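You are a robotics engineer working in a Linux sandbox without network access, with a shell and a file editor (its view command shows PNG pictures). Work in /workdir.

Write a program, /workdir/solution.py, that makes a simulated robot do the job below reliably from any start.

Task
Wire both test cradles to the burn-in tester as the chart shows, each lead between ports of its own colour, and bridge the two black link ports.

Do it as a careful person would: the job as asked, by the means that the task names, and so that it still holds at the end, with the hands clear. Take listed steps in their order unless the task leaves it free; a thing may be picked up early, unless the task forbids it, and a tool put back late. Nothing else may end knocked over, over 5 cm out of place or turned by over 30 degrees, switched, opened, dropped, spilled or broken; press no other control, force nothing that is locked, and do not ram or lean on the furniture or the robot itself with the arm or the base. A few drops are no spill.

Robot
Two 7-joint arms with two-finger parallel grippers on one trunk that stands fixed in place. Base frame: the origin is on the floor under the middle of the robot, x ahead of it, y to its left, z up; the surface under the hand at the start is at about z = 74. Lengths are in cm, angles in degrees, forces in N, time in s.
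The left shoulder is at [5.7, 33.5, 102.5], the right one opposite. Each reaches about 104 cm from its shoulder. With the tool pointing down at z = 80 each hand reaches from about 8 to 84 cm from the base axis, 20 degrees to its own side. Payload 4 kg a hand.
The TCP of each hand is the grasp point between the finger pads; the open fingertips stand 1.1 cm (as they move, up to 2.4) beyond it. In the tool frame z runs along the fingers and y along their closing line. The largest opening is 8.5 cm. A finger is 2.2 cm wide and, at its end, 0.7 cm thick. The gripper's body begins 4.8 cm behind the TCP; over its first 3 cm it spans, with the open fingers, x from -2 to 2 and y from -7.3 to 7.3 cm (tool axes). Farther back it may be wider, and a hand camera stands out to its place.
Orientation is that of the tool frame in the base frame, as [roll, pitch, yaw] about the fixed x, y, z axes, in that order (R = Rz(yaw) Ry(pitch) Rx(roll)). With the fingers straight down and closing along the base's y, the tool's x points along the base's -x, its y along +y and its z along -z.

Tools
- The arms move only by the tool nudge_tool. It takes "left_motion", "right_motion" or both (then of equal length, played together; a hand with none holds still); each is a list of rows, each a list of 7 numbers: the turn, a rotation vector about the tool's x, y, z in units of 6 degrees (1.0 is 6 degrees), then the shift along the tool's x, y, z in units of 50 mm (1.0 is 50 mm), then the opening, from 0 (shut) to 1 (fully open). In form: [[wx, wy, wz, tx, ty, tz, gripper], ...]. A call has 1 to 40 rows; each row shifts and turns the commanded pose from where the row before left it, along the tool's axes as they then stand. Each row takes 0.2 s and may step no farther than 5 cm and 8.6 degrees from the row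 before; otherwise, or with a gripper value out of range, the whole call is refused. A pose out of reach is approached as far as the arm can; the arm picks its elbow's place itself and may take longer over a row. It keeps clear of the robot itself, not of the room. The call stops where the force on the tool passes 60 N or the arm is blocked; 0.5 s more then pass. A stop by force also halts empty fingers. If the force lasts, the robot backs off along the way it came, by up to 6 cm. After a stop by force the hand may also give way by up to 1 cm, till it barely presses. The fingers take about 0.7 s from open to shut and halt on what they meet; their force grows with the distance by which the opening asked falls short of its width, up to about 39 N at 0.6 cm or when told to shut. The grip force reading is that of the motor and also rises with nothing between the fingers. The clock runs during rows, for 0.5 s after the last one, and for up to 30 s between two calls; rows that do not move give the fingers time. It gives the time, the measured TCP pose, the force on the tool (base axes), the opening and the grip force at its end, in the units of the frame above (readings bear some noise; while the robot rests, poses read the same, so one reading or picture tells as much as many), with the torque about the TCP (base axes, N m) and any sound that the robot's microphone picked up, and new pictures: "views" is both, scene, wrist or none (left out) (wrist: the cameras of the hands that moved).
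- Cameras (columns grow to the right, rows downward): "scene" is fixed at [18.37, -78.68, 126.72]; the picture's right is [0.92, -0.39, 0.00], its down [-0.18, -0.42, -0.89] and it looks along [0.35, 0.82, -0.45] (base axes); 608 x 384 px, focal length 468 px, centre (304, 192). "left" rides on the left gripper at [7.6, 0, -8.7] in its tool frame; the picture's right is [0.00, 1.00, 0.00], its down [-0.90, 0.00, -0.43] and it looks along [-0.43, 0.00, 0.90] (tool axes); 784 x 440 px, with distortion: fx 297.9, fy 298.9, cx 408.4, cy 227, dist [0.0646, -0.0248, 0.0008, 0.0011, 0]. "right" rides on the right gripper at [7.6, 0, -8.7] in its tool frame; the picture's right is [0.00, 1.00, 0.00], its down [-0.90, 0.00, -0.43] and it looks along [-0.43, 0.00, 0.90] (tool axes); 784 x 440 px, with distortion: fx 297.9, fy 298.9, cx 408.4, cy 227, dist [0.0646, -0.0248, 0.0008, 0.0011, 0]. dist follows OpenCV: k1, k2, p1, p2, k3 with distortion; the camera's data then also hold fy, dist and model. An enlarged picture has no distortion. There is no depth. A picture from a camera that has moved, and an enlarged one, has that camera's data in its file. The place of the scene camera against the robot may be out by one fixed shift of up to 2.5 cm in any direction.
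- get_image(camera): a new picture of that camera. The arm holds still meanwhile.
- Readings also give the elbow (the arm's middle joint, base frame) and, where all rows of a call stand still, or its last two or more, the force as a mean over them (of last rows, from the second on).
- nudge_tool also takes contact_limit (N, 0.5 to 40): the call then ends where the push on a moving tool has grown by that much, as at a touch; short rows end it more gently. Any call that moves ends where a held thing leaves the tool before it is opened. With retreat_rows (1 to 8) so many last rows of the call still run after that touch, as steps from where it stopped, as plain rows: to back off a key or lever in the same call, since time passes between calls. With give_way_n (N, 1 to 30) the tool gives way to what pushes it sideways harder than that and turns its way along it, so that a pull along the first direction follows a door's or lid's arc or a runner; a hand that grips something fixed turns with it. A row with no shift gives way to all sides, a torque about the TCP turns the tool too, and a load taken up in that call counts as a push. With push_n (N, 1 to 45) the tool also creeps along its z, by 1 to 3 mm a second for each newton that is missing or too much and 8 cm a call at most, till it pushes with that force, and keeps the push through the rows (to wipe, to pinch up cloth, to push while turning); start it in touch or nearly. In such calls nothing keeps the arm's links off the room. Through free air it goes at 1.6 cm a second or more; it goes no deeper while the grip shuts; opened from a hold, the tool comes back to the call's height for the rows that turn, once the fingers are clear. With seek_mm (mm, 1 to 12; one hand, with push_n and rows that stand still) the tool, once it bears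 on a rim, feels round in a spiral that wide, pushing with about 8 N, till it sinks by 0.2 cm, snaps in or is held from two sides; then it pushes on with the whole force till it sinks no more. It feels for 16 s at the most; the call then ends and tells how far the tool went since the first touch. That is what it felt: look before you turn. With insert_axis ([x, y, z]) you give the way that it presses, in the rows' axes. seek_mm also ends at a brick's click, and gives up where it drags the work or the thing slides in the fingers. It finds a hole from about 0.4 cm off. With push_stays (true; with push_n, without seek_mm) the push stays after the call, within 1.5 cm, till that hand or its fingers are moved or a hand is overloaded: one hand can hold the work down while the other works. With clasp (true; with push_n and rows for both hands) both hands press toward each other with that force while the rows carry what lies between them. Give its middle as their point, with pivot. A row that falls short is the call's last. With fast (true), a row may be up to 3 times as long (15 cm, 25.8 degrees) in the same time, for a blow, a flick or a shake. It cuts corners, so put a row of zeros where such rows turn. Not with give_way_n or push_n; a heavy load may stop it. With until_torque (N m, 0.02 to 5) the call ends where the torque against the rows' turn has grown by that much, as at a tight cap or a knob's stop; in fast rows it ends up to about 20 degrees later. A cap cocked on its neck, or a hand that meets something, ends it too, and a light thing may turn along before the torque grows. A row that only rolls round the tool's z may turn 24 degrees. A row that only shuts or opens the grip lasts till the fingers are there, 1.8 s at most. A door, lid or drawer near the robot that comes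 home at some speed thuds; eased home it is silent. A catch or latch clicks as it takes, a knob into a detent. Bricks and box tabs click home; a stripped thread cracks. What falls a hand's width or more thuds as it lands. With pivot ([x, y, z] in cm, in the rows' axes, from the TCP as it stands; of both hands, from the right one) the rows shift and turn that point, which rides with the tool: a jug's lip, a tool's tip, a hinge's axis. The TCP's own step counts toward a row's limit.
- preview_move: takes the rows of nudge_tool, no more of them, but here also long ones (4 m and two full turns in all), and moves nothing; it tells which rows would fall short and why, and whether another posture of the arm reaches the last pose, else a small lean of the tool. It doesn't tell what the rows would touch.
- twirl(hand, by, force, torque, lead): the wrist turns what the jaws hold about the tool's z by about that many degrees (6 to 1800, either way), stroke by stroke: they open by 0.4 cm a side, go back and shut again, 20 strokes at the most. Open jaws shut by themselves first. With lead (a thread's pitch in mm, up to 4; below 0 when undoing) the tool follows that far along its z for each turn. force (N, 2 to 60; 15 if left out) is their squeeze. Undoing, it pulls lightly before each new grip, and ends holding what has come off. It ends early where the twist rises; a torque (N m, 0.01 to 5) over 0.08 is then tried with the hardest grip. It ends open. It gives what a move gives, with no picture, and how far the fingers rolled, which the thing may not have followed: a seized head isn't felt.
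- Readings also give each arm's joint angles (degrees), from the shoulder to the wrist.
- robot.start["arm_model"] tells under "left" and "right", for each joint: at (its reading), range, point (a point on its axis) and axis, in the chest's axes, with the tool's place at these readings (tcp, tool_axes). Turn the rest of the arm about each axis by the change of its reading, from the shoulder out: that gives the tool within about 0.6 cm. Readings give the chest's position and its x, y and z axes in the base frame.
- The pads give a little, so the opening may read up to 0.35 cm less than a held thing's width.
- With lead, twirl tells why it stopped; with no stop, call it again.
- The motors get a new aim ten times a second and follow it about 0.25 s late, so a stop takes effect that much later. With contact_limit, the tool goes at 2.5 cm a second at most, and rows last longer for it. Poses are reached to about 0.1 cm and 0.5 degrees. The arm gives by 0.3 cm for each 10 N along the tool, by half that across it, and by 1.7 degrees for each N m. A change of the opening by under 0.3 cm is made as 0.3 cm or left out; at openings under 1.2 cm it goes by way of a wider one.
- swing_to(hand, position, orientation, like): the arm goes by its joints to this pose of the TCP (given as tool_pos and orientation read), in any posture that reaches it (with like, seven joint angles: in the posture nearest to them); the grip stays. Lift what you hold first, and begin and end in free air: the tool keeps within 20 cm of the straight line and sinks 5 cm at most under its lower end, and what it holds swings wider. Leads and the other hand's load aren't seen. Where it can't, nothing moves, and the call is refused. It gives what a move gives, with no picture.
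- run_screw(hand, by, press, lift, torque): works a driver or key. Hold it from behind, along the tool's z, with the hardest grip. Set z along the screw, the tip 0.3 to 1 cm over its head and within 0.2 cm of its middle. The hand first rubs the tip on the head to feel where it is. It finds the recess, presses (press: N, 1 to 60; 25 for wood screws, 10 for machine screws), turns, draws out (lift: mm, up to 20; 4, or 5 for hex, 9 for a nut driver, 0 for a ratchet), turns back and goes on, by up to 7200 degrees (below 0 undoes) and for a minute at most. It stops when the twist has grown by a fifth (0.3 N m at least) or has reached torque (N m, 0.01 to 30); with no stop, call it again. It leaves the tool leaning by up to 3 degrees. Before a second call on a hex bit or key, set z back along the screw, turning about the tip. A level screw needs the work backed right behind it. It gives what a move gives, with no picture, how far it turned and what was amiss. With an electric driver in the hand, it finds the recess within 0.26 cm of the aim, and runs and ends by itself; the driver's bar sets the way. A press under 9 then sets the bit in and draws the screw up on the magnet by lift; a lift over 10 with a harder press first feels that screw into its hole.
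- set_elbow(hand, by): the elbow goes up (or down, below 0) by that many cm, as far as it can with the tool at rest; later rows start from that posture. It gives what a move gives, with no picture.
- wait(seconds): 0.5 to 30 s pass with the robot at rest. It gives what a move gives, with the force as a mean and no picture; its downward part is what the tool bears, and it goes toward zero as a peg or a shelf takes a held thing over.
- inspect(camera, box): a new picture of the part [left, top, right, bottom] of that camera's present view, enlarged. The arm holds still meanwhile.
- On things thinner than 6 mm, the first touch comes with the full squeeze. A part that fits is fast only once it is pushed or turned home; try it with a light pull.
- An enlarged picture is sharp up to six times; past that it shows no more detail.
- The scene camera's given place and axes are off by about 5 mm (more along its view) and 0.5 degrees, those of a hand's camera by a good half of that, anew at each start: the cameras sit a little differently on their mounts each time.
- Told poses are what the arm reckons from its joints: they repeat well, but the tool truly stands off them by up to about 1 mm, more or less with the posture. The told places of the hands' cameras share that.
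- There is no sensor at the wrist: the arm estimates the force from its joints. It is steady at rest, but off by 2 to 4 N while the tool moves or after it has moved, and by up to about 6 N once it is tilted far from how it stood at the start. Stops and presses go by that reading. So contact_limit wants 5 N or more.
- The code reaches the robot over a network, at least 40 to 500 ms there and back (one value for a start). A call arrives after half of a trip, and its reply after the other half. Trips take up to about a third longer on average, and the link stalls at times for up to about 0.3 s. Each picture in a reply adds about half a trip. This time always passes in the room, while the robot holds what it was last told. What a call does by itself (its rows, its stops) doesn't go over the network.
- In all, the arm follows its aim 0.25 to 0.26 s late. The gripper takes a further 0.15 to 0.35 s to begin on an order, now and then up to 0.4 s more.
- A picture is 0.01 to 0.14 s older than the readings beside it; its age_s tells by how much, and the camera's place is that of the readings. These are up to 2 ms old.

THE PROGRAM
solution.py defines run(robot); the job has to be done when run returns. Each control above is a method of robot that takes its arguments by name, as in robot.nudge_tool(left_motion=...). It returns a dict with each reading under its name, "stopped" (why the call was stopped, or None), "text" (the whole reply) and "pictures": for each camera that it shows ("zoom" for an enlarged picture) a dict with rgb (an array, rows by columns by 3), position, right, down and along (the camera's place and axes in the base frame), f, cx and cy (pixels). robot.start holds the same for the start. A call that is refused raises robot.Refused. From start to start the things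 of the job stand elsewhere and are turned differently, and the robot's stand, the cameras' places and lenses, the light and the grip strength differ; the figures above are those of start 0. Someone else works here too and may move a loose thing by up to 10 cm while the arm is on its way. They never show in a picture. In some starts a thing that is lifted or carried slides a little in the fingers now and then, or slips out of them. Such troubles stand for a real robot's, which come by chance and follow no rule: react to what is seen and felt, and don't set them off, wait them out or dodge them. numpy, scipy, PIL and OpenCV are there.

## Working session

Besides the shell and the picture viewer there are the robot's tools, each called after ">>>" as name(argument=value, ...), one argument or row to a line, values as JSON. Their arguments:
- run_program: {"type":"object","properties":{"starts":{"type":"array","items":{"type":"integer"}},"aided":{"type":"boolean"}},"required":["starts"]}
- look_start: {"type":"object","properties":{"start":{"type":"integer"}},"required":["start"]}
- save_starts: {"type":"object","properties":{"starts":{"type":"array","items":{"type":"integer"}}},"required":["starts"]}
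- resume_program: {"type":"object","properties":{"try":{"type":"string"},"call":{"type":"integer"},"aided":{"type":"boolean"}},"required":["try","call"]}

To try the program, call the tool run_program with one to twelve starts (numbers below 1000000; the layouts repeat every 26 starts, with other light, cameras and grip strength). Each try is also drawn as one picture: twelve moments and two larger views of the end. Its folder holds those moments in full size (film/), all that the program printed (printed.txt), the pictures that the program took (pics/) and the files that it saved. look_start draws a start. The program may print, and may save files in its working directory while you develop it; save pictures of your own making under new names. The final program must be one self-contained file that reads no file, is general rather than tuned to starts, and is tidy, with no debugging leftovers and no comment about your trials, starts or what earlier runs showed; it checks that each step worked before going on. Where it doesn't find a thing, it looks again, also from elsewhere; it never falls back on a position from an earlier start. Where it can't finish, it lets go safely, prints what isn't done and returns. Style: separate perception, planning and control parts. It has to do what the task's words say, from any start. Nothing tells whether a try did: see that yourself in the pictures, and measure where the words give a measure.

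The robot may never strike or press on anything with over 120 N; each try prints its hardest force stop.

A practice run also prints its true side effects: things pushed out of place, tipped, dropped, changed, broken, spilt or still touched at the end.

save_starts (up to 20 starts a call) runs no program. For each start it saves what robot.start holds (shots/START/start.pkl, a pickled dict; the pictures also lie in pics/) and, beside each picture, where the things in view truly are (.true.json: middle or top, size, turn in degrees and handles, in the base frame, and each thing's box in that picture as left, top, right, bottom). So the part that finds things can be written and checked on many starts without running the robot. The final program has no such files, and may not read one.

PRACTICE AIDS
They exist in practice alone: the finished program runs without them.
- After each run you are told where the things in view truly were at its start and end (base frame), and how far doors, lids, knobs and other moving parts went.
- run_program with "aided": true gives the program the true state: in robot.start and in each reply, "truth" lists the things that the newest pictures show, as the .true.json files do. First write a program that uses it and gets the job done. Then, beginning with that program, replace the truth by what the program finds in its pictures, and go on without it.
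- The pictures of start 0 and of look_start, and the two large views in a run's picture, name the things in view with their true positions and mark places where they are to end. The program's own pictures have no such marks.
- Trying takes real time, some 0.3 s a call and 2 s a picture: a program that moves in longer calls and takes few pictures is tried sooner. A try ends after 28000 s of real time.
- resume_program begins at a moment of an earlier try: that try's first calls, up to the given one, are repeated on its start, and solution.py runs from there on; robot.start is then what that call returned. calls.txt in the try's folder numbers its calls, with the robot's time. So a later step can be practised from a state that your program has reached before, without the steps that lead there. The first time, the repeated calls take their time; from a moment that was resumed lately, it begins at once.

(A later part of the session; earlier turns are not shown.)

```bash
cd /workdir; cat src/d_plan.py
```

```text
# ======================================================================
# Planning
# ======================================================================

GRIP_TILT = 10.0
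GRIP_STATION = -0.5
SNUG_OPENING = 1.9
# Ways to stand over a plug: opening, offset to the side, skew, lean away from the panels, and cost.
GRIPS = ((2.6, 0, 0, 0, 0), (2.1, 0, 0, 0, 0.2), (2.1, 0.2, 0, 0, 0.4), (2.1, -0.2, 0, 0, 0.4), (1.8, 0.05, 0, 0, 0.7),
         (1.8, -0.05, 0, 0, 0.7), (3.0, 0, 14, 0, 1.2), (3.0, 0, -14, 0, 1.2), (3.6, 0, 28, 0, 1.8),
         (3.6, 0, -28, 0, 1.8), (2.1, 0, 0, 12, 1.6), (2.1, 0, 0, 20, 2.4))
CARRY_HEIGHT = 7.0
# What is added to the cost of a step for its purpose: the lower, the sooner it comes.
MAKE_ROOM, FINISH_LEAD, RESEAT, MOVE_OVER, TIDY, SLIDE = -15.0, -14.0, -6.0, -5.5, -4.0, 2.0
# What is added if the plug has to be turned the long way round, which puts a twist in its cord.
TWIST = 8.0
# Nearer to the panels than this, a loose plug can get shut in under the seated ones.
SAFE_DEPTH = 8.5
# The shape of a cord that hangs between two ports: distance from the panel, and share of the way to the middle.
HANGING_CORD = np.array([(3, 0.0), (6, 0.03), (10, 0.17), (14, 0.45), (17, 0.77), (18.2, 1.0)])


@dataclass
class Grasp:
    """Where the fingers shut, and how they get there.

    Where cords hang over the plug, the shut fingers come down beside them, at
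    the offset given as entry, and push them aside before they open. The plug
    is drawn back to that offset before it is lifted. Fingers that press on the
    plug's cord can only tow it, in about the direction given.
    """
    tool: Pose
    opening: float
    cost: float
    entry: np.ndarray = None
    tow: np.ndarray = None


@dataclass
class Step:
    """Take a plug to a port, or slide it to a place where it is easier to take.

    With a port, the place is where the plug is laid down if it will not go in.
    """
    plug: Plug
    grasp: Grasp
    cost: float
    port: int
    place: Pose


@dataclass
class Opening:
    """A way to begin a lead: the plug, its port and its own cost.

    Harm is what it costs each other lead that is still loose, hindrance what
    each other lead costs it by being wired already.
    """
    plug: Plug
    port: int
    cost: float
    harm: dict
    hindrance: dict


def calibration_poses(rig, hand):
    """Tool poses that show the hand's ports from many sides."""
    s = SIDE[hand]
    stances = [(-10, 0, 14, 0, 35, 0), (-9, -9, 13, 35, 25, 0), (-9, 4, 13, -20, 25, 0), (-7, 0, 14, 0, 20, 20),
               (-7, 0, 14, 0, 20, -20), (-5, 6, 9, 0, 8, 0), (-5, -6, 9, 0, 8, 0), (-8, -16, 11, 0, 20, 0)]
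    return [rig.frame @ Pose([x, s * (18 + y), z], fingers_down(s * yaw, tilt, s * roll))
            for x, y, z, yaw, tilt, roll in stances]


def survey_poses(rig, hand, shift=(0, 0)):
    """Tool poses whose pictures together cover the leads on the hand's side."""
    s = SIDE[hand]
    stances = [(-21, -6), (-6, 2), (-7, 19), (-5, 36), (-21, 28), (-23, 11)]
    if hand == "right":
        stances = [(x, 1.15 * y) for x, y in stances]
    return [rig.frame @ Pose([x + shift[0], s * y + shift[1], 20], fingers_down(0, -5)) for x, y in stances]


def survey_bounds(rig, hand):
    """Two corners of the space in which the hand looks for leads."""
    near, far = (-16, 44) if hand == "left" else (-54, 14)
    return rig.frame.p + [-40, near, 0.1], rig.frame.p + [8, far, 8.0]


def own_ports(hand):
    """The pairs of ports that the hand can reach."""
    return CHART[:4] + CHART[8:] if hand == "left" else CHART[4:]


def laid_flat(pose, table):
    """A plug's pose without its roll, and set down on the table if it is nearly there."""
    heading = np.degrees(np.arctan2(pose.R[1, 0], pose.R[0, 0]))
    pitch = -np.degrees(np.arcsin(pose.R[2, 0]))
    if abs(pitch) < 4 and pose.p[2] < table + BODY_HALF_WIDTH + 0.3:
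        return Pose([*pose.p[:2], table + BODY_HALF_WIDTH], turn("z", heading))
    return Pose(pose.p, turn("z", heading) @ turn("y", pitch))


def lowest_tip(tool, opening):
    """The height of the fingertips' lowest corner."""
    half_sizes = [PAD_HALF_LENGTH, opening / 2 + FINGER_PROFILE[0, 1]]
    return tool.to_world([0, 0, fingertip_reach(opening)])[2] - abs(tool.R[2, :2]) @ half_sizes


def tool_through(point, axes, lowest, opening):
    """The tool pose with these axes whose z runs through the point and whose fingertips end at this height."""
    tool = Pose(point, axes)
    return tool.shifted(axes[:, 2] * (lowest - lowest_tip(tool, opening)) / axes[2, 2])


def plain_grip(pose, opening):
    """The tool pose in which the fingers hold a plug best."""
    return tool_through(pose.to_world([GRIP_STATION, 0, 0]), pose.R @ fingers_down(0, GRIP_TILT),
                        pose.p[2] - BODY_HALF_WIDTH + 0.2, opening)


def deep_grip(pose):
    """The tool pose in which the fingers hold a plug that sticks in a port, even if it droops."""
    return plain_grip(pose, SNUG_OPENING).shifted(-0.5 * UP)


def raised(tool, lowest):
    """The tool drawn back along its z until the fingertips are at this height."""
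    return tool_through(tool.p, tool.R, lowest, 2 * BODY_HALF_WIDTH)


class Surroundings:
    """What lies near one plug: hard things, to be missed, and cords, which give way."""

    SHAPE = np.vstack([grid_points([-1.3, -0.55, 0.1], [1.31, 0.56, 0.11], 0.2),
                       grid_points([-2.4, 0, 0], [2.9, 0.1, 0.1], 0.2)])

    def __init__(self, scene, rig, clutter, plug):
        def near(parts, radius):
            points = np.vstack(parts + [np.zeros((0, 3))])
            return points[np.linalg.norm(points[:, :2] - plug.pose.p[:2], axis=1) < radius]

        boxes = rig.frame.to_world(np.vstack([grid_points(low, high + 0.01, (high - low)[2] / 12)
                                              for low, high in rig.boxes()]))
        seated = [other.pose.to_world(np.vstack([self.SHAPE, PLUG_BODY])) for other in scene.seated.values()]
        others = [other for other in scene.loose if other is not plug]
        self.rig, self.table = rig, rig.table
        self.fixed = near([boxes[~rig.in_boxes(boxes, -0.3)], clutter] + seated, 18)
        self.plugs = near([other.pose.to_world(self.SHAPE) for other in others], 18)
        self.cords = near([scene.cords], 20)
        self.sprung = near([other.pose.p for other in others if other.anchor is not None], 18)

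    def blocked(self, tool, opening):
        return in_gripper(self.plugs, tool, opening, 0.15).any() or in_gripper(self.fixed, tool, opening, 0.25).any()

    def cramped(self, tool, opening):
        return in_gripper(self.plugs, tool, opening, 0.35).any() or in_gripper(self.fixed, tool, opening, 0.6).any()

    def bumps(self, pose):
        """Whether a plug in this pose would run into another one or into something fixed."""
        for points, margin in ((self.plugs, -0.15), (self.fixed, 0.3)):
            x, y, z = pose.to_local(points).T
            if ((abs(x - 0.2) < 2.7) & (abs(y) < np.where(abs(x) < 1.5, 0.65, 0.3) + margin) & (z < 1.5)).any():
                return True
        return False

    def cord_length(self, tool, ahead, half_width, heights):
        """How much cord lies in a rectangle round the tool's z, between two heights over the table."""
        x, y, _ = tool.to_local(self.cords).T
        z = self.cords[:, 2] - self.table
        inside = (-x > ahead[0]) & (-x < ahead[1]) & (abs(y) < half_width) & (z > heights[0]) & (z <= heights[1])
        return max(0.0, inside.sum() / 15 - 0.15)

    def lifting_cost(self, tool, top):
        """How likely a plug that is lifted here takes a cord along."""
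        top -= self.table
        return (3.0 * min(self.cord_length(tool, (0.0, 3.9), 0.8, (top - 0.45, 99)), 2)
                + 0.8 * min(self.cord_length(tool, (-2.4, 0.0), 0.7, (top - 0.2, 99)), 2))

    def overhang(self, tool, half_width, top):
        """The cost of the cords that hang where the fingers stand; near their ports they give way least."""
        stiffness = 1 + np.clip((SAFE_DEPTH + 1 - self.rig.depth(tool.p)) / 3, 0, 2)
        return stiffness * self.cord_length(tool, (-1.3, 1.3), half_width, (top - self.table - 0.3, 99))

    def ways_in(self, tool, pose, opening, lifts):
        """A few different offsets by which the fingers come and go (None: straight down and up), with their costs."""
        top = pose.p[2] + BODY_HALF_WIDTH
        in_the_way = self.overhang(tool, opening / 2 + 0.7, top)
        straight = 2.0 * in_the_way + lifts * self.lifting_cost(tool, top)
        level, options = sweeping_pose(tool, top), []
        radii = (1.2, 2.0, 3.0, 4.2, 5.5) if straight > 0.8 else (2.0,)
        for radius, angle in itertools.product(radii, range(0, 360, 30)):
            offset = turn("z", tool.yaw + angle) @ [radius, 0, 0]
            if any(self.blocked(level.shifted(k * offset), 0.0) for k in (1.0, 0.5, 0.0)):
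                continue
            cost = 0.6 + 0.2 * radius + 0.12 * in_the_way + 2.0 * self.overhang(level.shifted(offset), 1.2, top)
            cost += 0.15 * max(radius - 1.2, 0) * self.overhang(level.shifted(offset / 2), 0.8, top)
            if lifts:
                cost += self.lifting_cost(tool.shifted(offset), top) + 0.3 * max(np.cos(np.radians(angle)), 0)
                cost += 1.0 * (self.bumps(pose.shifted(offset)) or self.blocked(tool.shifted(offset), 1.3))
                cost += 9.0 * in_gripper(self.fixed, tool.shifted(offset), 1.3, 0.2).any()
            options.append((cost, offset))
        return [(straight, None)] + cheapest_apart(options, lambda offset: offset)


def crowds(other, pose):
    """Whether a plug in the other pose leaves no room for the fingers round one in this pose."""
    return in_gripper(other.to_world(Surroundings.SHAPE), plain_grip(pose, 2.1), 2.1, 0.15).any()


def cheapest_apart(options, position, allowed=lambda thing: True):
    """The three cheapest of some (cost, thing) options whose positions lie well apart."""
    chosen = []
    for cost, thing in sorted(options, key=lambda option: option[0]):
        if all(np.linalg.norm(position(thing) - position(other)) > 1.9 for _, other in chosen) and allowed(thing):
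            chosen.append((cost, thing))
            if len(chosen) == 3:
                break
    return chosen


def sweeping_pose(tool, top):
    """The tool without its forward tilt, just over a plug whose top is at this height."""
    tip = raised(tool, top).to_world([0, 0, fingertip_reach(0.0)])
    return tool_through(tip, fingers_down(tool.yaw, 0, np.degrees(np.arcsin(tool.R[2, 1]))), top + 0.15, 0.0)


def grips(pose, around):
    """The ways in which the fingers fit round a plug's body, best first."""
    underside = max(pose.p[2] - BODY_HALF_WIDTH, around.table)
    away = np.sign(pose.R[:, 1] @ around.rig.inward)
    found = []
    for (opening, side, skew, lean, penalty), station in itertools.product(GRIPS, (GRIP_STATION, GRIP_STATION - 0.4)):
        point, axes = pose.to_world([station, side, 0]), pose.R @ fingers_down(skew, GRIP_TILT, away * lean)
        tool = tool_through(point, axes, underside + 0.2 - lean / 120, opening)
        if around.blocked(tool, opening):
            continue
        cost = penalty + 0.6 * (station != GRIP_STATION) + 0.8 * around.cramped(tool, opening)
        if underside < around.table + 0.25 and around.cord_length(tool, (-1.2, 1.2), opening / 2 + 0.7, (0, 0.65)) > 0:
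            tool, cost = tool_through(point, axes, around.table + 0.4, opening), cost + 0.5 + lean / 5
        cost += 1.0 * around.cord_length(tool, (-1.2, 1.2), opening / 2 + 0.5, (underside - around.table + 0.65, 1.1))
        found.append(Grasp(tool, opening, cost))
    return sorted(found, key=lambda grasp: grasp.cost)


def body_grasps(pose, around):
    """Ways to take a plug so that it can be plugged in."""
    found = grips(pose, around)
    ways = around.ways_in(found[0].tool, pose, found[0].opening, lifts=True) if found else []
    return [Grasp(grasp.tool, grasp.opening, grasp.cost + extra, entry) for grasp in found for extra, entry in ways]


def presses(plug, pose, around):
    """Ways to set the shut fingers on top of a plug or of its cord, in order to slide it."""
    top = pose.p[2] + BODY_HALF_WIDTH
    spots = [(pose.to_world([station, side, BODY_HALF_WIDTH]), None, -0.4 * station + 0.2 * (side != 0))
             for station in (0, -0.9, -1.6) for side in (0, 0.35, -0.35)]
    for k in (3, 6, 10, 14, 18) if plug.cord is not None else ():
        way = np.append(unit(plug.cord[k + 1] - plug.cord[k - 1]), 0)
        spots.append((np.append(plug.cord[k], around.table + 2 * CORD_RADIUS), way, 1.0 + 0.03 * k))
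    found = {}
    for (spot, tow, penalty), skew in itertools.product(spots, (0, 45, -45, 90, -90, 135, -135, 180)):
        tool = tool_through(spot, fingers_down(pose.yaw + skew), spot[2], 0.0)
        if abs(tool.yaw) < 130 and not around.blocked(tool, 0.0):
            grazed = in_gripper(around.plugs, tool.shifted(-0.8 * UP), 0.0, 0.1).sum()
            cost = penalty + abs(tool.yaw) / 200 + min(0.2 * grazed, 3)
            if tow is not None:
                cost += max(around.cord_length(tool, (-1.2, 1.2), 0.9, (0, 1.0)) - 2.8, 0)
            found.setdefault(None if tow is None else tuple(spot), []).append(Grasp(tool, 0.0, cost, tow=tow))
    result = []
    for group in found.values():
        group = sorted(group, key=lambda grasp: grasp.cost)[:6]
        for extra, entry in around.ways_in(group[0].tool, pose, 0.6, lifts=False):
            result += [Grasp(grasp.tool, 0.0, grasp.cost + extra, entry, grasp.tow) for grasp in group]
    return result


def slid_tool(grasp, pose, place):
    """Where the tool ends when it slides a plug from one pose to another."""
    spin = turn("z", place.yaw - pose.yaw) if grasp.tow is None else np.eye(3)
    return Pose(grasp.tool.p + (place.p - pose.p) * [1, 1, 0], spin @ grasp.tool.R)


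def long_way_round(tool, hand):
    """Whether the wrist reaches this pose only by turning outward by more than half a turn."""
    return SIDE[hand] * tool.yaw < -INWARD_LIMIT


def can_slide(grasp, pose, place, around, hand):
    """Whether the fingers would get the plug to this place without running into anything."""
    offset = (place.p - pose.p) * [1, 1, 0]
    if grasp.tow is not None and (np.linalg.norm(offset) < 3 or unit(offset) @ grasp.tow < 0.75):
        return False
    tools = (grasp.tool.shifted(0.3 * offset), grasp.tool.shifted(0.6 * offset), slid_tool(grasp, pose, place))
    return not any(long_way_round(tool, hand) or around.blocked(tool, 0.0) for tool in tools)


def swing(point, port, rig):
    """The heading to which its cord turns a plug at this point once the lead's other plug is in the port."""
    x, y, _ = rig.port_pose(port).to_local(point)
    return np.degrees(np.arctan2(0.8 * y + 4 * np.tanh(y), 22 + x))


def awkwardness(heading, hand):
    """The cost of a plug's heading; the wrist turns far outward but only a little way inward."""
    outward = SIDE[hand] * wrap(heading)
    return np.clip((-outward - 45) / 10, 0, 3) + np.clip((outward - 110) / 10, 0, 3)


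def better_places(plug, pose, around, rig, hand):
    """Poses to which a plug could be slid so that it is easier to take, with their costs."""
    top = around.table + 2 * BODY_HALF_WIDTH
    anchor, heading = plug.anchor, wrap(pose.yaw - rig.yaw)
    options = []
    for radius, angle in itertools.product((1.5, 2.5, 4.0, 6.0, 8.5), range(0, 360, 30)):
        offset = turn("z", pose.yaw + angle) @ [radius, 0, 0]
        if anchor is not None:
            turn_by = swing(pose.p + offset, anchor, rig) - swing(pose.p, anchor, rig)
        else:
            turn_by = -np.clip(heading, -60, 60) * (awkwardness(heading, hand) > 0)
        place = Pose([*(pose.p + offset)[:2], around.table + BODY_HALF_WIDTH], turn("z", pose.yaw + turn_by))
        x, y, _ = rig.frame.to_local(place.p)
        if not -27 < x < -4.5 or y > max(34, rig.frame.to_local(pose.p)[1]):
            continue
        found = grips(place, around)
        tool = found[0].tool if found else plain_grip(place, 2.1)
        cost = (found[0].cost if found else 4.0) + 0.2 * radius + awkwardness(heading + turn_by, hand)
        overhang = around.overhang(tool, 2.0, top)
        cost += min(2.0 * overhang + around.lifting_cost(tool, top), 1.0 + 0.3 * overhang)
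        cost += (0.7 if anchor is None else 0.25) * max(SAFE_DEPTH + 2.5 + x, 0)
        cost += 0.6 * np.maximum(5 - np.linalg.norm(around.sprung - place.p, axis=1), 0).sum()
        cost += 2.0 * any(around.bumps(pose.shifted(k * offset)) for k in (0.35, 0.7, 1.0))
        cost += 0.15 * abs(offset @ rig.leftward) * around.overhang(tool.shifted(-offset / 2), 0.8, top)
        options.append((cost, place))
    return options


def covering(pair, pose, rig):
    """How much the cord between a pair of ports would hang over a loose plug in this pose."""
    depth = np.linspace(HANGING_CORD[0, 0], HANGING_CORD[-1, 0], 30)
    share = np.interp(depth, *HANGING_CORD.T)[:, None] / 2
    cord = np.vstack([rig.ports[a] + share * (rig.ports[b] - rig.ports[a]) - depth[:, None] * rig.inward
                      for a, b in (pair, pair[::-1])])
    x, y, _ = laid_flat(pose, rig.table).to_local(cord).T
    gap = np.hypot(np.maximum(abs(x - 0.7) - 2.2, 0), y).min()
    return (1.5 + np.clip((SAFE_DEPTH + 2 - rig.depth(pose.p)) / 2, 0, 2)) * np.exp(-(gap / 1.8) ** 2)


def free_leads(scene, rig, hand):
    """For each empty pair of ports that the hand serves, the two plugs of the loose lead that belongs there."""
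    def offset(plug):
        return SIDE[hand] * rig.frame.to_local((plug.pose.p + plug.partner.pose.p) / 2)[1]

    leads = {}
    for pair in own_ports(hand):
        colour = PORT_COLOUR[pair[0]]
        plugs = [plug for plug in scene.loose if plug.colour == colour and plug.partner and plug.anchor is None]
        contested = colour != BLACK and not any(plug.colour == colour for plug in scene.seated.values())
        if plugs and not set(pair) & set(scene.seated):
            plug = max(plugs, key=offset)
            if offset(plug) > -3 or len(plugs) > 2 or not contested:
                leads[pair] = (plug, plug.partner)
    return leads


def shutting_in(ports, pose, rig):
    """How much plugs seated in these ports would keep the hand from a loose plug in this pose."""
    aside = abs((rig.ports[list(ports)] - pose.p) @ rig.leftward)
    return np.clip((SAFE_DEPTH - rig.depth(pose.p)) / 3, 0, 1) * np.clip((6 - aside) / 3, 0, 1).sum()


def carried_along(first, second, port, rig):
    """Where the cord's spring leaves the second plug of a lead once the first has gone to this port."""
    _, apart, _ = (second.p - first.p) @ rig.frame.R
    travel = abs((rig.ports[port] - first.p) @ rig.leftward)
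    advance = 3.3 + 0.2 * rig.depth(second.p) - 0.18 * travel - 0.34 * abs(apart)
    point = second.p + min(advance, rig.depth(second.p) - PIN_TIP) * rig.inward + 2.0 * np.sign(apart) * rig.leftward
    return Pose(point, turn("z", rig.yaw + swing(second.p, port, rig)))


def openings(pair, leads, wired, rig, hand):
    """The ways to begin one of the free leads, given the pairs of ports that are wired already.

    If its left plug goes to the left port, the cord hangs without a loop.
    """
    for (first, second), port in itertools.product((leads[pair], leads[pair][::-1]), pair):
        side = np.sign((second.pose.p - first.pose.p) @ rig.leftward)
        looped = (side > 0) != (port == pair[1])
        swung = carried_along(first.pose, second.pose, port, rig)
        cost = 2.0 * looped + 0.4 * (side != SIDE[hand]) + 0.7 * awkwardness(swung.yaw - rig.yaw, hand)
        cost += np.clip(1.5 - side * (second.pose.p - rig.ports[port]) @ rig.leftward / 1.5, 0, 3.5)
        trouble = 1 + 0.3 * cost
        hindrance = {other: trouble * (covering(other, swung, rig) + 2.0 * shutting_in(other, swung, rig))
                     for other in [*leads, *wired] if other != pair}
        cost += sum(hindrance[other] for other in wired)
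        harm = {other: 1.5 * looped for other in leads if other != pair}
        for other in harm:
            for plug in leads[other]:
                x, y, _ = (plug.pose.p - second.pose.p) @ rig.frame.R
                harm[other] += (-5 < x < 8 and side * y > 0) * np.clip((7 - side * y) / 2, 0, 1.5)
            hindrance[other] += covering(other, first.pose, rig) + 0.5 * covering(other, second.pose, rig)
        yield Opening(first, port, cost, harm, hindrance)


def regrets(ways, effort):
    """For each opening, how much dearer the best order that starts with it is than the best of all."""
    def cost(way, lead, order):
        before, after = order[:order.index(lead)], order[order.index(lead) + 1:]
        return way.cost + sum(way.hindrance[other] for other in before) + sum(way.harm[other] for other in after)

    def cheapest(lead, order):
        return min(cost(way, lead, order) + effort[way.plug] for way in ways[lead])

    totals = {order: sum(cheapest(lead, order) for lead in order) for order in itertools.permutations(ways)}
    for lead in ways:
        order = min((order for order in totals if order[0] == lead), key=totals.get)
        regret = totals[order] - min(totals.values()) - cheapest(lead, order)
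        least = min(effort[way.plug] for way in ways[lead])
        yield from ((way, cost(way, lead, order) + regret + 0.3 * least) for way in ways[lead])


class Planner:
    """Lists what one hand could do next in a scene, and remembers what it has tried."""

    def __init__(self, rig, clutter, hand):
        self.rig, self.clutter, self.hand = rig, clutter, hand
        self.tried = []

    def steps(self, scene, home):
        """The possible steps, best first; home are the ports whose plugs are known to be home."""
        rig, own = self.rig, np.ravel(own_ports(self.hand))
        leads = free_leads(scene, rig, self.hand)
        free = [plug for lead in leads.values() for plug in lead]
        begun = [plug for plug in scene.loose if plug.anchor in own and MATE[plug.anchor] not in scene.seated]
        poses = {plug: laid_flat(plug.pose, rig.table) for plug in scene.loose}
        around = {plug: Surroundings(scene, rig, self.clutter, plug) for plug in scene.loose}
        grasps = {plug: body_grasps(poses[plug], around[plug]) for plug in free + begun}
        effort = {plug: min([grasp.cost for grasp in grasps[plug]] + [4.0]) for plug in free}
        wired = [pair for pair in CHART if set(pair) <= set(scene.seated)]
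        ways = {pair: list(openings(pair, leads, wired, rig, self.hand)) for pair in leads}
        goals = [(plug, MATE[plug.anchor], FINISH_LEAD) for plug in begun]
        goals += [(way.plug, way.port, cost) for way, cost in regrets(ways, effort)]

        steps = [self._from_port(plug, port, RESEAT) for port, plug in scene.seated.items()
                 if port in own and port not in home]
        steps += [self._from_port(plug.partner, MATE[plug.anchor], MOVE_OVER) for plug in begun]
        for plug, port, cost in goals:
            steps += self._from_table(plug, grasps[plug], port, cost)

        to_slide = {plug: cost + SLIDE for plug, _, cost in sorted(goals, key=lambda goal: goal[2])[1::-1]}
        to_slide.update({plug: TIDY for plug in free if rig.depth(plug.pose.p) < SAFE_DEPTH
                         or around[plug].blocked(plain_grip(poses[plug], 2.1), 2.1)})
        to_slide.update({other: MAKE_ROOM for plug in begun if not grasps[plug] for other in scene.loose
                         if other is not plug and crowds(other.pose, poses[plug])})
        for plug, cost in to_slide.items():
            steps += self._slides(plug, poses[plug], around[plug], cost)
        return sorted(steps, key=lambda step: step.cost + self._penalty(step))

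    def last_resorts(self, scene):
        """Untried steps that may bring a hidden plug to light by moving the other end of its lead."""
        steps = []
        for port in np.ravel(own_ports(self.hand)).tolist():
            if port in scene.seated:
                continue
            if MATE[port] in scene.seated:
                steps.append(self._from_port(scene.seated[MATE[port]], port, MOVE_OVER))
                continue
            for plug in scene.loose:
                distance = np.linalg.norm(plug.pose.p - self.rig.ports[port])
                if plug.colour == PORT_COLOUR[port] and plug.partner is None and plug.quality > 0.75 and distance < 25:
                    around = Surroundings(scene, self.rig, self.clutter, plug)
                    grasps = body_grasps(laid_flat(plug.pose, self.rig.table), around)
                    steps += self._from_table(plug, grasps, port, distance / 10)
        return sorted((step for step in steps if self._penalty(step) < 3), key=lambda step: step.cost)

    def _from_table(self, plug, grasps, port, cost):
        pose = laid_flat(plug.pose, self.rig.table)
        for grasp in grasps:
            aside = -2.0 * pose.R[:, 0] * [1, 1, 0] if grasp.entry is None else grasp.entry
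            twist = TWIST * long_way_round(grasp.tool, self.hand)
            yield Step(plug, grasp, cost + grasp.cost + twist, port, pose.shifted(aside))

    def _from_port(self, plug, port, cost):
        """Push a seated plug home, or move it over to another port so that its cord draws the far plug out."""
        place = plug.pose.shifted(-SAFE_DEPTH * self.rig.inward - (PORT_HEIGHT - BODY_HALF_WIDTH) * UP)
        return Step(plug, Grasp(deep_grip(plug.pose), SNUG_OPENING, 0.0), cost, port, place)

    def _slides(self, plug, pose, around, cost):
        places, chosen = better_places(plug, pose, around, self.rig, self.hand), {}
        for grasp in presses(plug, pose, around):
            if grasp.tool not in chosen:
                chosen[grasp.tool] = cheapest_apart(places, lambda place: place.p,
                                                    lambda place: can_slide(grasp, pose, place, around, self.hand))
            for extra, place in chosen[grasp.tool]:
                yield Step(plug, grasp, cost + extra + grasp.cost, None, place)

    def _penalty(self, step):
        """Steps that resemble earlier ones with the same plug, which cannot have worked, count for less."""
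        def way(one):
            entry = np.zeros(3) if one.grasp.entry is None else one.grasp.entry
            return np.concatenate([entry + one.grasp.tool.p - one.plug.pose.p, one.place.p * (one.port is None)])

        penalty = 0.0
        for old in self.tried:
            moved = np.linalg.norm(old.plug.pose.p - step.plug.pose.p)
            if old.plug.colour == step.plug.colour and (old.port is None) == (step.port is None):
                alike = moved < 1.2 and np.linalg.norm(way(old) - way(step)) < 1.5
                penalty += 2.0 * alike + 1.0 * (moved < 1.2) + 0.6 * (moved < 3 or moved < 7 and step.port is None)
        return penalty
```

```bash
cd /workdir; cat src/e_arm.py src/f_job.py
```

```text
# ======================================================================
# Control: one arm
# ======================================================================

MAX_ROWS = 40
# One call turns the tool by less than half a turn, so that the readings tell which way round it went.
ROW_TURN = 170 / MAX_ROWS
# Joint angles with the elbow out and the wrist free to turn far outward.
WORKING_POSTURE = np.array([-15.0, 20.0, -50.0, 85.0, 15.0, 85.0, 140.0])
ZOOM_BOX = [318, 225, 498, 395]


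class Arm:
    """Moves one hand through poses given in the base frame, and takes its pictures."""

    def __init__(self, robot, hand):
        self.robot, self.hand = robot, hand
        self.camera = Camera()
        self.opening = FULL_OPENING
        self.outward = 0.0
        self.snapped = False
        self._note(robot.start)

    def _note(self, reply):
        self.reply = reply
        self.pose = Pose(reply[f"{self.hand}_tool_pos"],
                         Rotation.from_euler("xyz", reply[f"{self.hand}_orientation"], degrees=True).as_matrix())
        self.width = reply[f"{self.hand}_gripper_width"]
        self.force = np.array(reply[f"{self.hand}_ft_force"])
        self.outward += wrap(SIDE[self.hand] * self.pose.yaw - self.outward)
        self.snapped |= any(line.startswith("heard") and "snap" in line for line in reply["text"].splitlines())

    def _within_wrist_range(self, poses):
        """The poses, with others put in between where the wrist has to turn the long way round."""
        side, at, outward = SIDE[self.hand], self.pose, self.outward
        for goal in poses:
            by = wrap(side * goal.yaw - outward)
            if abs(by) > 30 and not 0 <= outward + by + INWARD_LIMIT < 360:
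                by -= 360 * np.sign(by)
                yield Pose((at.p + goal.p) / 2, turn("z", side * by / 2) @ at.R)
            yield goal
            at, outward = goal, outward + by

    def _rows(self, poses, step, degrees=ROW_TURN):
        """Rows that lead in straight lines from the tool's pose through the given ones."""
        rows, at = [], self.pose
        for goal in self._within_wrist_range(poses):
            spin = Rotation.from_matrix(at.R.T @ goal.R).as_rotvec(degrees=True)
            count = int(np.ceil(max(np.linalg.norm(goal.p - at.p) / step, np.linalg.norm(spin) / degrees, 0.1)))
            for k in range(count):
                axes = at.R @ Rotation.from_rotvec(spin * k / count, degrees=True).as_matrix()
                rows.append([*(spin / count / 6), *((goal.p - at.p) @ axes / count / 5)])
            at = goal
        return rows

    def _motion(self, rows):
        return {f"{self.hand}_motion": [[*map(float, row), self.opening / FULL_OPENING] for row in rows]}

    def _play(self, rows, **options):
        for first in range(0, len(rows), MAX_ROWS):
            try:
                reply = self.robot.nudge_tool(**self._motion(rows[first:first + MAX_ROWS]), views="none", **options)
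            except self.robot.Refused:
                return False
            self._note(reply)
            if reply["stopped"]:
                return False
        return True

    def move(self, *poses, step=4.0, opening=None, **options):
        """Go through the poses; False if the arm was stopped on the way."""
        if opening is not None:
            self.opening = opening
        return self._play(self._rows(poses, step), **options)

    def hold(self, rows=2, opening=None, **options):
        """Stand still, while the fingers move or the tool presses."""
        if opening is not None:
            self.opening = opening
        return self._play([[0.0] * 6] * rows, **options)

    def take_working_posture(self):
        """If the joints stand otherwise, swing them round with the tool coming back to where it is."""
        if abs(self.reply[f"{self.hand}_joint angles"] - WORKING_POSTURE).max() > 90:
            with contextlib.suppress(self.robot.Refused):
                self._note(self.robot.swing_to(hand=self.hand, position=self.reply[f"{self.hand}_tool_pos"],
                                               orientation=self.reply[f"{self.hand}_orientation"],
                                               like=WORKING_POSTURE.tolist()))
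                LOG('NOTE swing', self.reply['text'])

    def reaches(self, *poses):
        try:
            return "fall short" not in self.robot.preview_move(**self._motion(self._rows(poses, 15.0, 30.0)))["text"]
        except self.robot.Refused:
            return False

    def view(self, box=None):
        """A new picture of the hand's camera, or of a part of it enlarged."""
        if box is None:
            picture = self.robot.get_image(camera=self.hand)["pictures"][self.hand]
        else:
            picture = self.robot.inspect(camera=self.hand, box=box)["pictures"]["zoom"]
        return View(picture, self.camera, self.pose, max(self.width, 0.0))

    def view_from(self, pose, opening=FULL_OPENING):
        self.move(pose, pose, opening=opening)
        return self.view()


# ======================================================================
# Control: handling plugs
# ======================================================================

TOUCH = 9.0
TRAVEL_HEIGHT, CLEAR_HEIGHT = 11.0, 19.0
PUSH, PUSH_STIFFNESS = 24.0, 20.0
HOME_GAP = BODY_HALF_LENGTH - PIN_TIP
# How far the wrist gives under a push, and the pitch and yaw through which a jammed plug is rocked.
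SAG = 1.5
ROCKING = ((0, 0), (0, 0), (2, 0), (4, 0), (6, 0), (4, 1), (2, 1), (0, 0), (-2, 0), (0, -1), (2, -1), (3, 0), (0, 0))


class Failed(Exception):
    """A step did not work."""


class Handler:
    """Carries out single steps with one arm, checking each part of them."""

    def __init__(self, arm, rig):
        self.arm, self.rig = arm, rig
        self.held = None

    def is_empty(self):
        return self.arm.width < 0.9

    def can_do(self, step):
        tool, pose = step.grasp.tool, laid_flat(step.plug.pose, self.rig.table)
        if step.port is None:
            goal = slid_tool(step.grasp, pose, step.place)
        else:
            goal = self.rig.seat(step.port).shifted(self.rig.inward) @ pose.inverse() @ tool
        return self.arm.reaches(raised(tool, self.rig.table + TRAVEL_HEIGHT), tool, goal)

    def carry_out(self, step):
        """Do a step and leave the hand empty and clear; raises Failed if the step did not work."""
        try:
            if step.port is None:
                self.slide(step)
            else:
                self.plug_in(step)
        finally:
            self.withdraw()

    def withdraw(self):
        """Let go and rise clear. A cord that has caught on a finger is followed toward its ports till it slips off."""
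        arm, height = self.arm, self.rig.table + CLEAR_HEIGHT
        if self.held is not None:
            arm.hold(opening=min(max(arm.width, 1.0) + 0.6, FULL_OPENING))
            self.held = None
        for limit in TOUCH * np.array([1, 1, 1, 1, 1.5, 1.5, 2, 2, 2.5, 2.5]):
            arm.move(raised(arm.pose, height), step=1.0, contact_limit=float(limit))
            if lowest_tip(arm.pose, arm.width) > height - 1:
                return
            caught, slack = arm.pose, arm.force
            arm.move(*[caught.shifted(1.5 * UP)] * 3, step=0.5)
            pull = arm.force - slack
            LOG('NOTE snag', caught.p, pull)
            if np.linalg.norm(pull) > 4:
                drop = np.clip(lowest_tip(caught, arm.width) - self.rig.table - CARRY_HEIGHT, 0, 2)
                arm.move(caught, caught.shifted(6 * unit(pull * [1, 1, 0]) - drop * UP), step=1.0, contact_limit=TOUCH)

    def approach(self, plug, grasp):
        """Bring the fingers just over a plug, pushing aside the cords that hang there."""
        arm, table = self.arm, self.rig.table
        top = laid_flat(plug.pose, table).p[2] + BODY_HALF_WIDTH
        ready = raised(grasp.tool, top + 0.25)
        if grasp.entry is None:
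            path, opening = [ready], grasp.opening
        else:
            level = sweeping_pose(grasp.tool, top)
            path, opening = [level.shifted(grasp.entry), level, ready], 0.0
        arm.move(raised(path[0], table + TRAVEL_HEIGHT), opening=opening)
        arm.move(*path, step=1.0, contact_limit=TOUCH)
        if np.linalg.norm(arm.pose.p - ready.p) > 0.7:
            raise Failed("something is in the way of the fingers")

    def slide(self, step):
        """Press the fingertips on a plug or on its cord and slide it to a better place."""
        arm, tool = self.arm, step.grasp.tool
        self.approach(step.plug, step.grasp)
        arm.move(tool.shifted(0.2 * UP), tool, step=0.5, contact_limit=TOUCH)
        start, goal = arm.pose, slid_tool(step.grasp, laid_flat(step.plug.pose, self.rig.table), step.place)
        goal = Pose([*goal.p[:2], start.p[2]], goal.R)
        free = arm.move(*[start] * 6, goal, step=0.4, push_n=8, contact_limit=2 * TOUCH)
        arm.move(arm.pose.shifted(UP), step=0.5)
        if not free or np.linalg.norm(arm.force[:2]) > 6:
            LOG('NOTE taut', free, np.linalg.norm(arm.pose.p - start.p), arm.force)
            arm.move(arm.pose.shifted((start.p - arm.pose.p) * [0.4, 0.4, 0]), step=0.5, contact_limit=TOUCH)

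    def take(self, plug, grasp):
        """Look at a plug once more from just over it, and shut the fingers on its body."""
        arm, pose, tool = self.arm, laid_flat(plug.pose, self.rig.table), grasp.tool
        self.approach(plug, grasp)
        arm.hold(opening=grasp.opening)
        if plug.port is None:
            seen, quality = fit_plug([arm.view()], plug.colour, pose, READY_SPREAD)
            LOG('  ready', _n[0] - 1, 'q', quality, pose.to_local(seen.p), seen.yaw - pose.yaw)
            if quality < 0.4:
                raise Failed("the plug is not where it was")
            seen = laid_flat(seen, self.rig.table)
            pose, tool = seen, seen @ pose.inverse() @ tool
        arm.move(raised(tool, pose.p[2] + BODY_HALF_WIDTH + 0.2), tool, step=0.5, contact_limit=TOUCH)
        if np.linalg.norm(arm.pose.p - tool.p) > 0.3:
            raise Failed("the fingers came down on something")
        self.grip(pose)

    def grip(self, pose):
        """Shut the fingers on the plug that stands between them, and note its pose in the tool's frame."""
        self.arm.hold(opening=0.0)
        held = self.arm.pose.inverse() @ pose
        self.held = Pose(held.p * [1, 0, 1], turn("y", np.degrees(np.arctan2(-held.R[2, 0], held.R[0, 0]))))
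        if not 1.1 < self.arm.width < 1.6:
            raise Failed("the fingers did not shut on the plug alone")

    def plug_in(self, step):
        """Take a plug and push it home in its port; if it will not go in, lay it down again."""
        colour, hole = step.plug.colour, self.rig.ports[step.port]
        self.arm.snapped = False
        self.take(step.plug, step.grasp)
        try:
            if step.plug.port is None:
                self.lift(colour, step.grasp.entry)
                self.carry(hole)
            elif step.plug.port != step.port:
                self.back_out(self.rig.ports[step.plug.port])
                self.travel(self.overhead(self.arm.pose))
                self.carry(hole)
            elif self.push_home(step.port):
                return
            for _ in range(3):
                self.back_out(hole)
                if self.enter(colour, hole) and self.push_home(step.port):
                    return
            raise Failed("the plug did not go home")
        except Failed:
            self.lay_down(step.place)
            raise

    def travel(self, *poses):
        """Move with a plug in the hand."""
        free = self.arm.move(*poses, step=1.0, contact_limit=TOUCH + 3)
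        if self.is_empty():
            raise Failed("the plug slipped out")
        if not free:
            raise Failed("the plug was held back on the way")

    def look_at_plug(self, colour):
        """Take a close view of the hand and find how the plug sits between the fingers."""
        view = self.arm.view(ZOOM_BOX)
        seen, quality = fit_held_plug(view, colour, self.held)
        LOG('  sight', view.index, 'q', quality, (self.held.inverse() @ seen).p, Rotation.from_matrix(self.held.R.T @ seen.R).as_rotvec(degrees=True))
        if quality > 0.4:
            self.held = seen
        tilt = np.degrees(np.arcsin(self.held.R[2, 0]))
        if quality < 0.3 or abs(tilt - GRIP_TILT) > 20:
            raise Failed("the plug has turned in the fingers")
        return view

    def lift(self, colour, aside):
        """Raise the plug; if a cord comes up with it, go down again and draw the plug out backward."""
        low = self.arm.pose.shifted(0.2 * UP)
        path = [low] if aside is None else [low, low.shifted(aside)]
        for _ in range(3):
            self.travel(*path, raised(path[-1], self.rig.table + CARRY_HEIGHT))
            if not cord_on_pin(self.look_at_plug(colour), colour, self.held):
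                return
            LOG('NOTE cord on pin', _n[0] - 1)
            low = path[-1].shifted(max(0.0, self.rig.table + BODY_HALF_WIDTH + 0.2 - (path[-1] @ self.held).p[2]) * UP)
            path = [low, low.shifted(-3.0 * (low @ self.held).R[:, 0] * [1, 1, 0])]
        raise Failed("a cord hangs over the plug")

    def tool_for(self, hole, gap):
        """The tool pose that puts the pin's tip so far before the hole."""
        return Pose(hole - (PIN_TIP + gap) * self.rig.inward, self.rig.frame.R) @ self.held.inverse()

    def gap(self, hole):
        return (hole - (self.arm.pose @ self.held).to_world([PIN_TIP, 0, 0])) @ self.rig.inward

    def off_the_panels(self):
        """The tool's pose, drawn back if need be until the plug is well clear of the panels."""
        pose = self.arm.pose
        return pose.shifted(-max(0, PIN_TIP + 1.5 - self.rig.depth((pose @ self.held).p)) * self.rig.inward)

    def overhead(self, tool):
        return tool.shifted((self.rig.table + CARRY_HEIGHT - lowest_tip(tool, self.arm.width)) * UP)

    def carry(self, hole):
        """Take the plug over the others and bring it down in front of the hole."""
        goal = self.tool_for(hole, 1.2)
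        self.travel(self.off_the_panels(), self.overhead(goal), goal)

    def back_out(self, hole):
        """Draw the pin out of the hole, if it is at all near it."""
        for _ in range(3):
            if self.gap(hole) < 0.8:
                self.arm.move(self.arm.pose.shifted((self.gap(hole) - 1.4) * self.rig.inward), step=0.4)
        if self.gap(hole) < 0.8 or self.is_empty():
            raise Failed("the plug would not come out again")

    def enter(self, colour, hole):
        """Aim the pin at the hole, both seen in one picture; True if it has gone in a little way."""
        arm, rig = self.arm, self.rig
        view = self.look_at_plug(colour)
        if cord_on_pin(view, colour, self.held):
            raise Failed("a cord hangs over the plug")
        pixel = locate_port(view, Pose(hole, rig.frame.R), 0.5, 0.45)
        LOG('  hole', None if pixel is None else pixel)
        if pixel is not None:
            ray = view.rays(pixel)
            hole = view.pose.p + ray * ((hole - view.pose.p) @ rig.inward) / (ray @ rig.inward)
        arm.move(self.tool_for(hole, 0.5), step=0.5, contact_limit=TOUCH)
        arm.move(self.tool_for(hole, -0.6), step=0.25, contact_limit=TOUCH)
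        LOG('  gap', self.gap(hole), arm.force)
        if self.gap(hole) > -0.3:
            arm.hold(rows=4, push_n=12, seek_mm=4, insert_axis=(rig.inward @ arm.pose.R).tolist())
            LOG('  seek gap', self.gap(hole))
        return self.gap(hole) < -0.3 and not self.is_empty()

    def push_home(self, port):
        """Push the plug in until it snaps; True if it has.

        A pin that jams is freed by rocking it. A plug that is held only by its
        top, or may have slid between the pads, is gripped anew where it sticks.
        """
        arm, rig, hole = self.arm, self.rig, self.rig.ports[port]
        shallow = self.held.p[2] > fingertip_reach(arm.width) + 0.1
        push, limit = (0.0, TOUCH + 3) if shallow else (PUSH, PUSH + 10)
        way = self.gap(hole) - HOME_GAP + push / PUSH_STIFFNESS
        arm.move(self.rocked(port, SAG * push / PUSH, 0).shifted(way * rig.inward), step=0.3, contact_limit=limit)
        LOG('  HOME', port, self.gap(hole) - HOME_GAP, arm.snapped, arm.force, self.held.p)
        LOG(*['NOTE shallow'] * int(shallow))
        self.ease_off()
        for force in (20, 24, 30):
            if arm.snapped or self.is_empty() or self.gap(hole) > -0.4:
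                break
            if shallow or force > 20:
                self.regrip(port)
            poses = [self.rocked(port, pitch, yaw) for pitch, yaw in ROCKING for _ in range(2)]
            arm.move(*poses, push_n=force, insert_axis=(rig.inward @ arm.pose.R).tolist())
            LOG('NOTE rock', force, self.gap(hole) - HOME_GAP, arm.snapped)
            self.ease_off()
        return arm.snapped

    def rocked(self, port, pitch, yaw):
        """The tool's pose, turned about the mouth of the port."""
        mouth = self.rig.port_pose(port)
        return mouth.nudged([0, 0, 0, 0, -pitch, yaw]) @ mouth.inverse() @ self.arm.pose

    def ease_off(self):
        """Take the push off a plug."""
        arm, inward = self.arm, self.rig.inward
        for _ in range(3):
            if -arm.force @ inward > 8:
                arm.move(arm.pose.shifted((arm.force @ inward + 3) / PUSH_STIFFNESS * inward), step=0.5)

    def regrip(self, port):
        """Take a fresh hold of a plug that has gone part of the way into its port."""
        pose = self.rig.seat(port).shifted(-0.5 * self.rig.inward)
        self.arm.hold(opening=SNUG_OPENING)
        self.arm.move(deep_grip(pose), step=0.4, contact_limit=TOUCH)
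        self.grip(pose)

    def lay_down(self, place):
        """Draw the plug out of any port and set it down on the table."""
        arm = self.arm
        if self.is_empty():
            return
        for _ in range(2):
            arm.move(self.off_the_panels(), step=0.4)
        goal = Pose(plain_grip(place, arm.width).p + 0.3 * UP, fingers_down(place.yaw, GRIP_TILT))
        if np.linalg.norm((arm.pose.p - goal.p)[:2]) > 4:
            arm.move(self.overhead(arm.pose), self.overhead(goal), step=1.0, contact_limit=2 * TOUCH)
        arm.move(arm.pose.shifted(min(goal.p[2] - arm.pose.p[2], 0) * UP), step=0.8, contact_limit=TOUCH)


# ======================================================================
# Control: the job
# ======================================================================

SURVEY_SHIFTS = ((0, 0), (-3, 4), (2, -4), (-6, 0))
STEPS_PER_TURN = 30
TURNS = 3
COME_OUT = 0.4


class Worker:
    """One arm with its own map of the ports, which wires the leads on its side."""

    def __init__(self, robot, hand):
        self.arm, self.hand = Arm(robot, hand), hand
        self.ports = set(np.ravel(own_ports(hand)).tolist())
        self.rig = self.planner = None
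        self.allowance = {}

    def park(self):
        self.arm.move(Pose([45, 40 * SIDE[self.hand], NOMINAL_TABLE + 28], fingers_down(0, 10)), opening=FULL_OPENING)
        self.arm.take_working_posture()

    def look_for_rig(self):
        """A rough port map, or None."""
        for x, y, z in ((46, 6, 24), (44, 0, 28), (44, 14, 28), (38, 6, 30), (52, 6, 28)):
            rig = find_rig(self.arm.view_from(Pose([x, y * SIDE[self.hand], NOMINAL_TABLE + z], fingers_down(0, 30))))
            if rig is not None:
                return rig
        self.park()
        return None

    def map_ports(self, rough):
        """Calibrate the camera on the ports; True if the ports on this side were seen well."""
        views = []
        for shift in (0, 2):
            views += [self.arm.view_from(pose.shifted(shift * UP)) for pose in calibration_poses(rough, self.hand)]
            error, rig, support = calibrate(views, rough)
            LOG('CAL', error, rig.frame.p, support)
            if sum(support[port] >= 2 for port in self.ports) >= 8:
                self.arm.camera.mount_error, self.rig = error, rig
                return True
        return False

    def survey(self, doubt):
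        poses = survey_poses(self.rig, self.hand, SURVEY_SHIFTS[doubt])
        first = np.argmin([np.linalg.norm(pose.p - self.arm.pose.p) for pose in poses])
        views = [self.arm.view_from(pose) for pose in poses[first:] + poses[:first]]
        low, high = survey_bounds(self.rig, self.hand)
        if self.planner is None:
            self.planner = Planner(self.rig, find_clutter(views, self.rig, low, high), self.hand)
        return read_scene(views, self.rig, low, high, doubt)

    def check(self, scene, home):
        """Strike from home the ports on this side whose plugs are missing or stand out."""
        LOG('OUT', *[(port, port in scene.seated and round(self.rig.shortfall(port, scene.seated[port].pose), 2)) for port in self.ports & home if port not in scene.seated or self.rig.shortfall(port, scene.seated[port].pose) > 0.26])
        home -= {port for port in self.ports if port not in scene.seated
                 or self.rig.shortfall(port, scene.seated[port].pose) > self.allowance.get(port, COME_OUT)}

    def work(self, home):
        """Plug in leads until this side is done or nothing more can be done; True if anything was touched."""
        handler, doubt, touched = Handler(self.arm, self.rig), 0, False
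        for _ in range(STEPS_PER_TURN):
            scene = self.survey(doubt)
            self.check(scene, home)
            if self.ports <= home:
                break
            steps = self.planner.steps(scene, home)
            if doubt == len(SURVEY_SHIFTS) - 1:
                steps += self.planner.last_resorts(scene)
            step = first_possible(steps, handler.can_do)
            if step is None:
                LOG('NOSTEP', len(steps))
                doubt += 1
                if doubt == len(SURVEY_SHIFTS):
                    break
                continue
            doubt, touched = 0, True
            LOG('STEP', COLOUR_NAME[step.plug.colour], step.plug.pose.p, round(step.plug.pose.yaw), 'port', step.port, 'cost', step.cost, step.grasp.cost, 'open', step.grasp.opening, 'tip', lowest_tip(step.grasp.tool, 1.3) - self.rig.table, 'entry', step.grasp.entry, 'place', step.place.p, 'tow', step.grasp.tow is not None, 'rank', [s is step for s in steps].index(True))
            LOG(*['NOTE MOVE from', step.plug.port] * (step.plug.port is not None))
            LOG(*['NOTE LEAN', round(np.degrees(np.arcsin(step.grasp.tool.R[2, 1])))] * int(abs(step.grasp.tool.R[2, 1]) > 0.15))
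            self.planner.tried.append(step)
            try:
                handler.carry_out(step)
            except Failed as reason:
                LOG('FAILED', reason)
                print(f"Looking again for the {COLOUR_NAME[step.plug.colour]} plug: {reason}.")
                continue
            if step.port is not None:
                home.add(step.port)
                if step.plug.port == step.port:
                    self.allowance[step.port] = COME_OUT + max(self.rig.shortfall(step.port, step.plug.pose), 0)
        return touched


def first_possible(steps, can_do):
    """The first step that the arm can reach; steps that differ little from one out of reach are passed over."""
    refused = set()
    for step in steps:
        key = (step.plug, step.port, round(step.grasp.tool.yaw / 5), step.port is None and round(step.place.yaw))
        if key not in refused and len(refused) < 60:
            if can_do(step):
                return step
            refused.add(key)
    return None


def wire_all(workers, home):
    """Let the hands take turns until all ports are wired and a last look has found nothing amiss."""
    rig = workers[0].look_for_rig() or workers[1].look_for_rig()
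    if rig is None:
        return
    for worker in workers * TURNS:
        touched = False
        if worker.rig is not None or worker.map_ports(rig):
            rig = worker.rig
            touched = worker.work(home)
        worker.park()
        if home == set(MATE) and not touched:
            return


def run(robot):
    workers, home = [Worker(robot, hand) for hand in SIDE], set()
    for worker in workers:
        worker.park()
    wire_all(workers, home)
    missing = [f"{COLOUR_NAME[PORT_COLOUR[a]]} from {PORT_PANEL[a]} to {PORT_PANEL[b]}"
               for a, b in CHART if not {a, b} <= home]
    print("Not wired: " + "; ".join(missing) if missing else "All nine leads are plugged in.")
```

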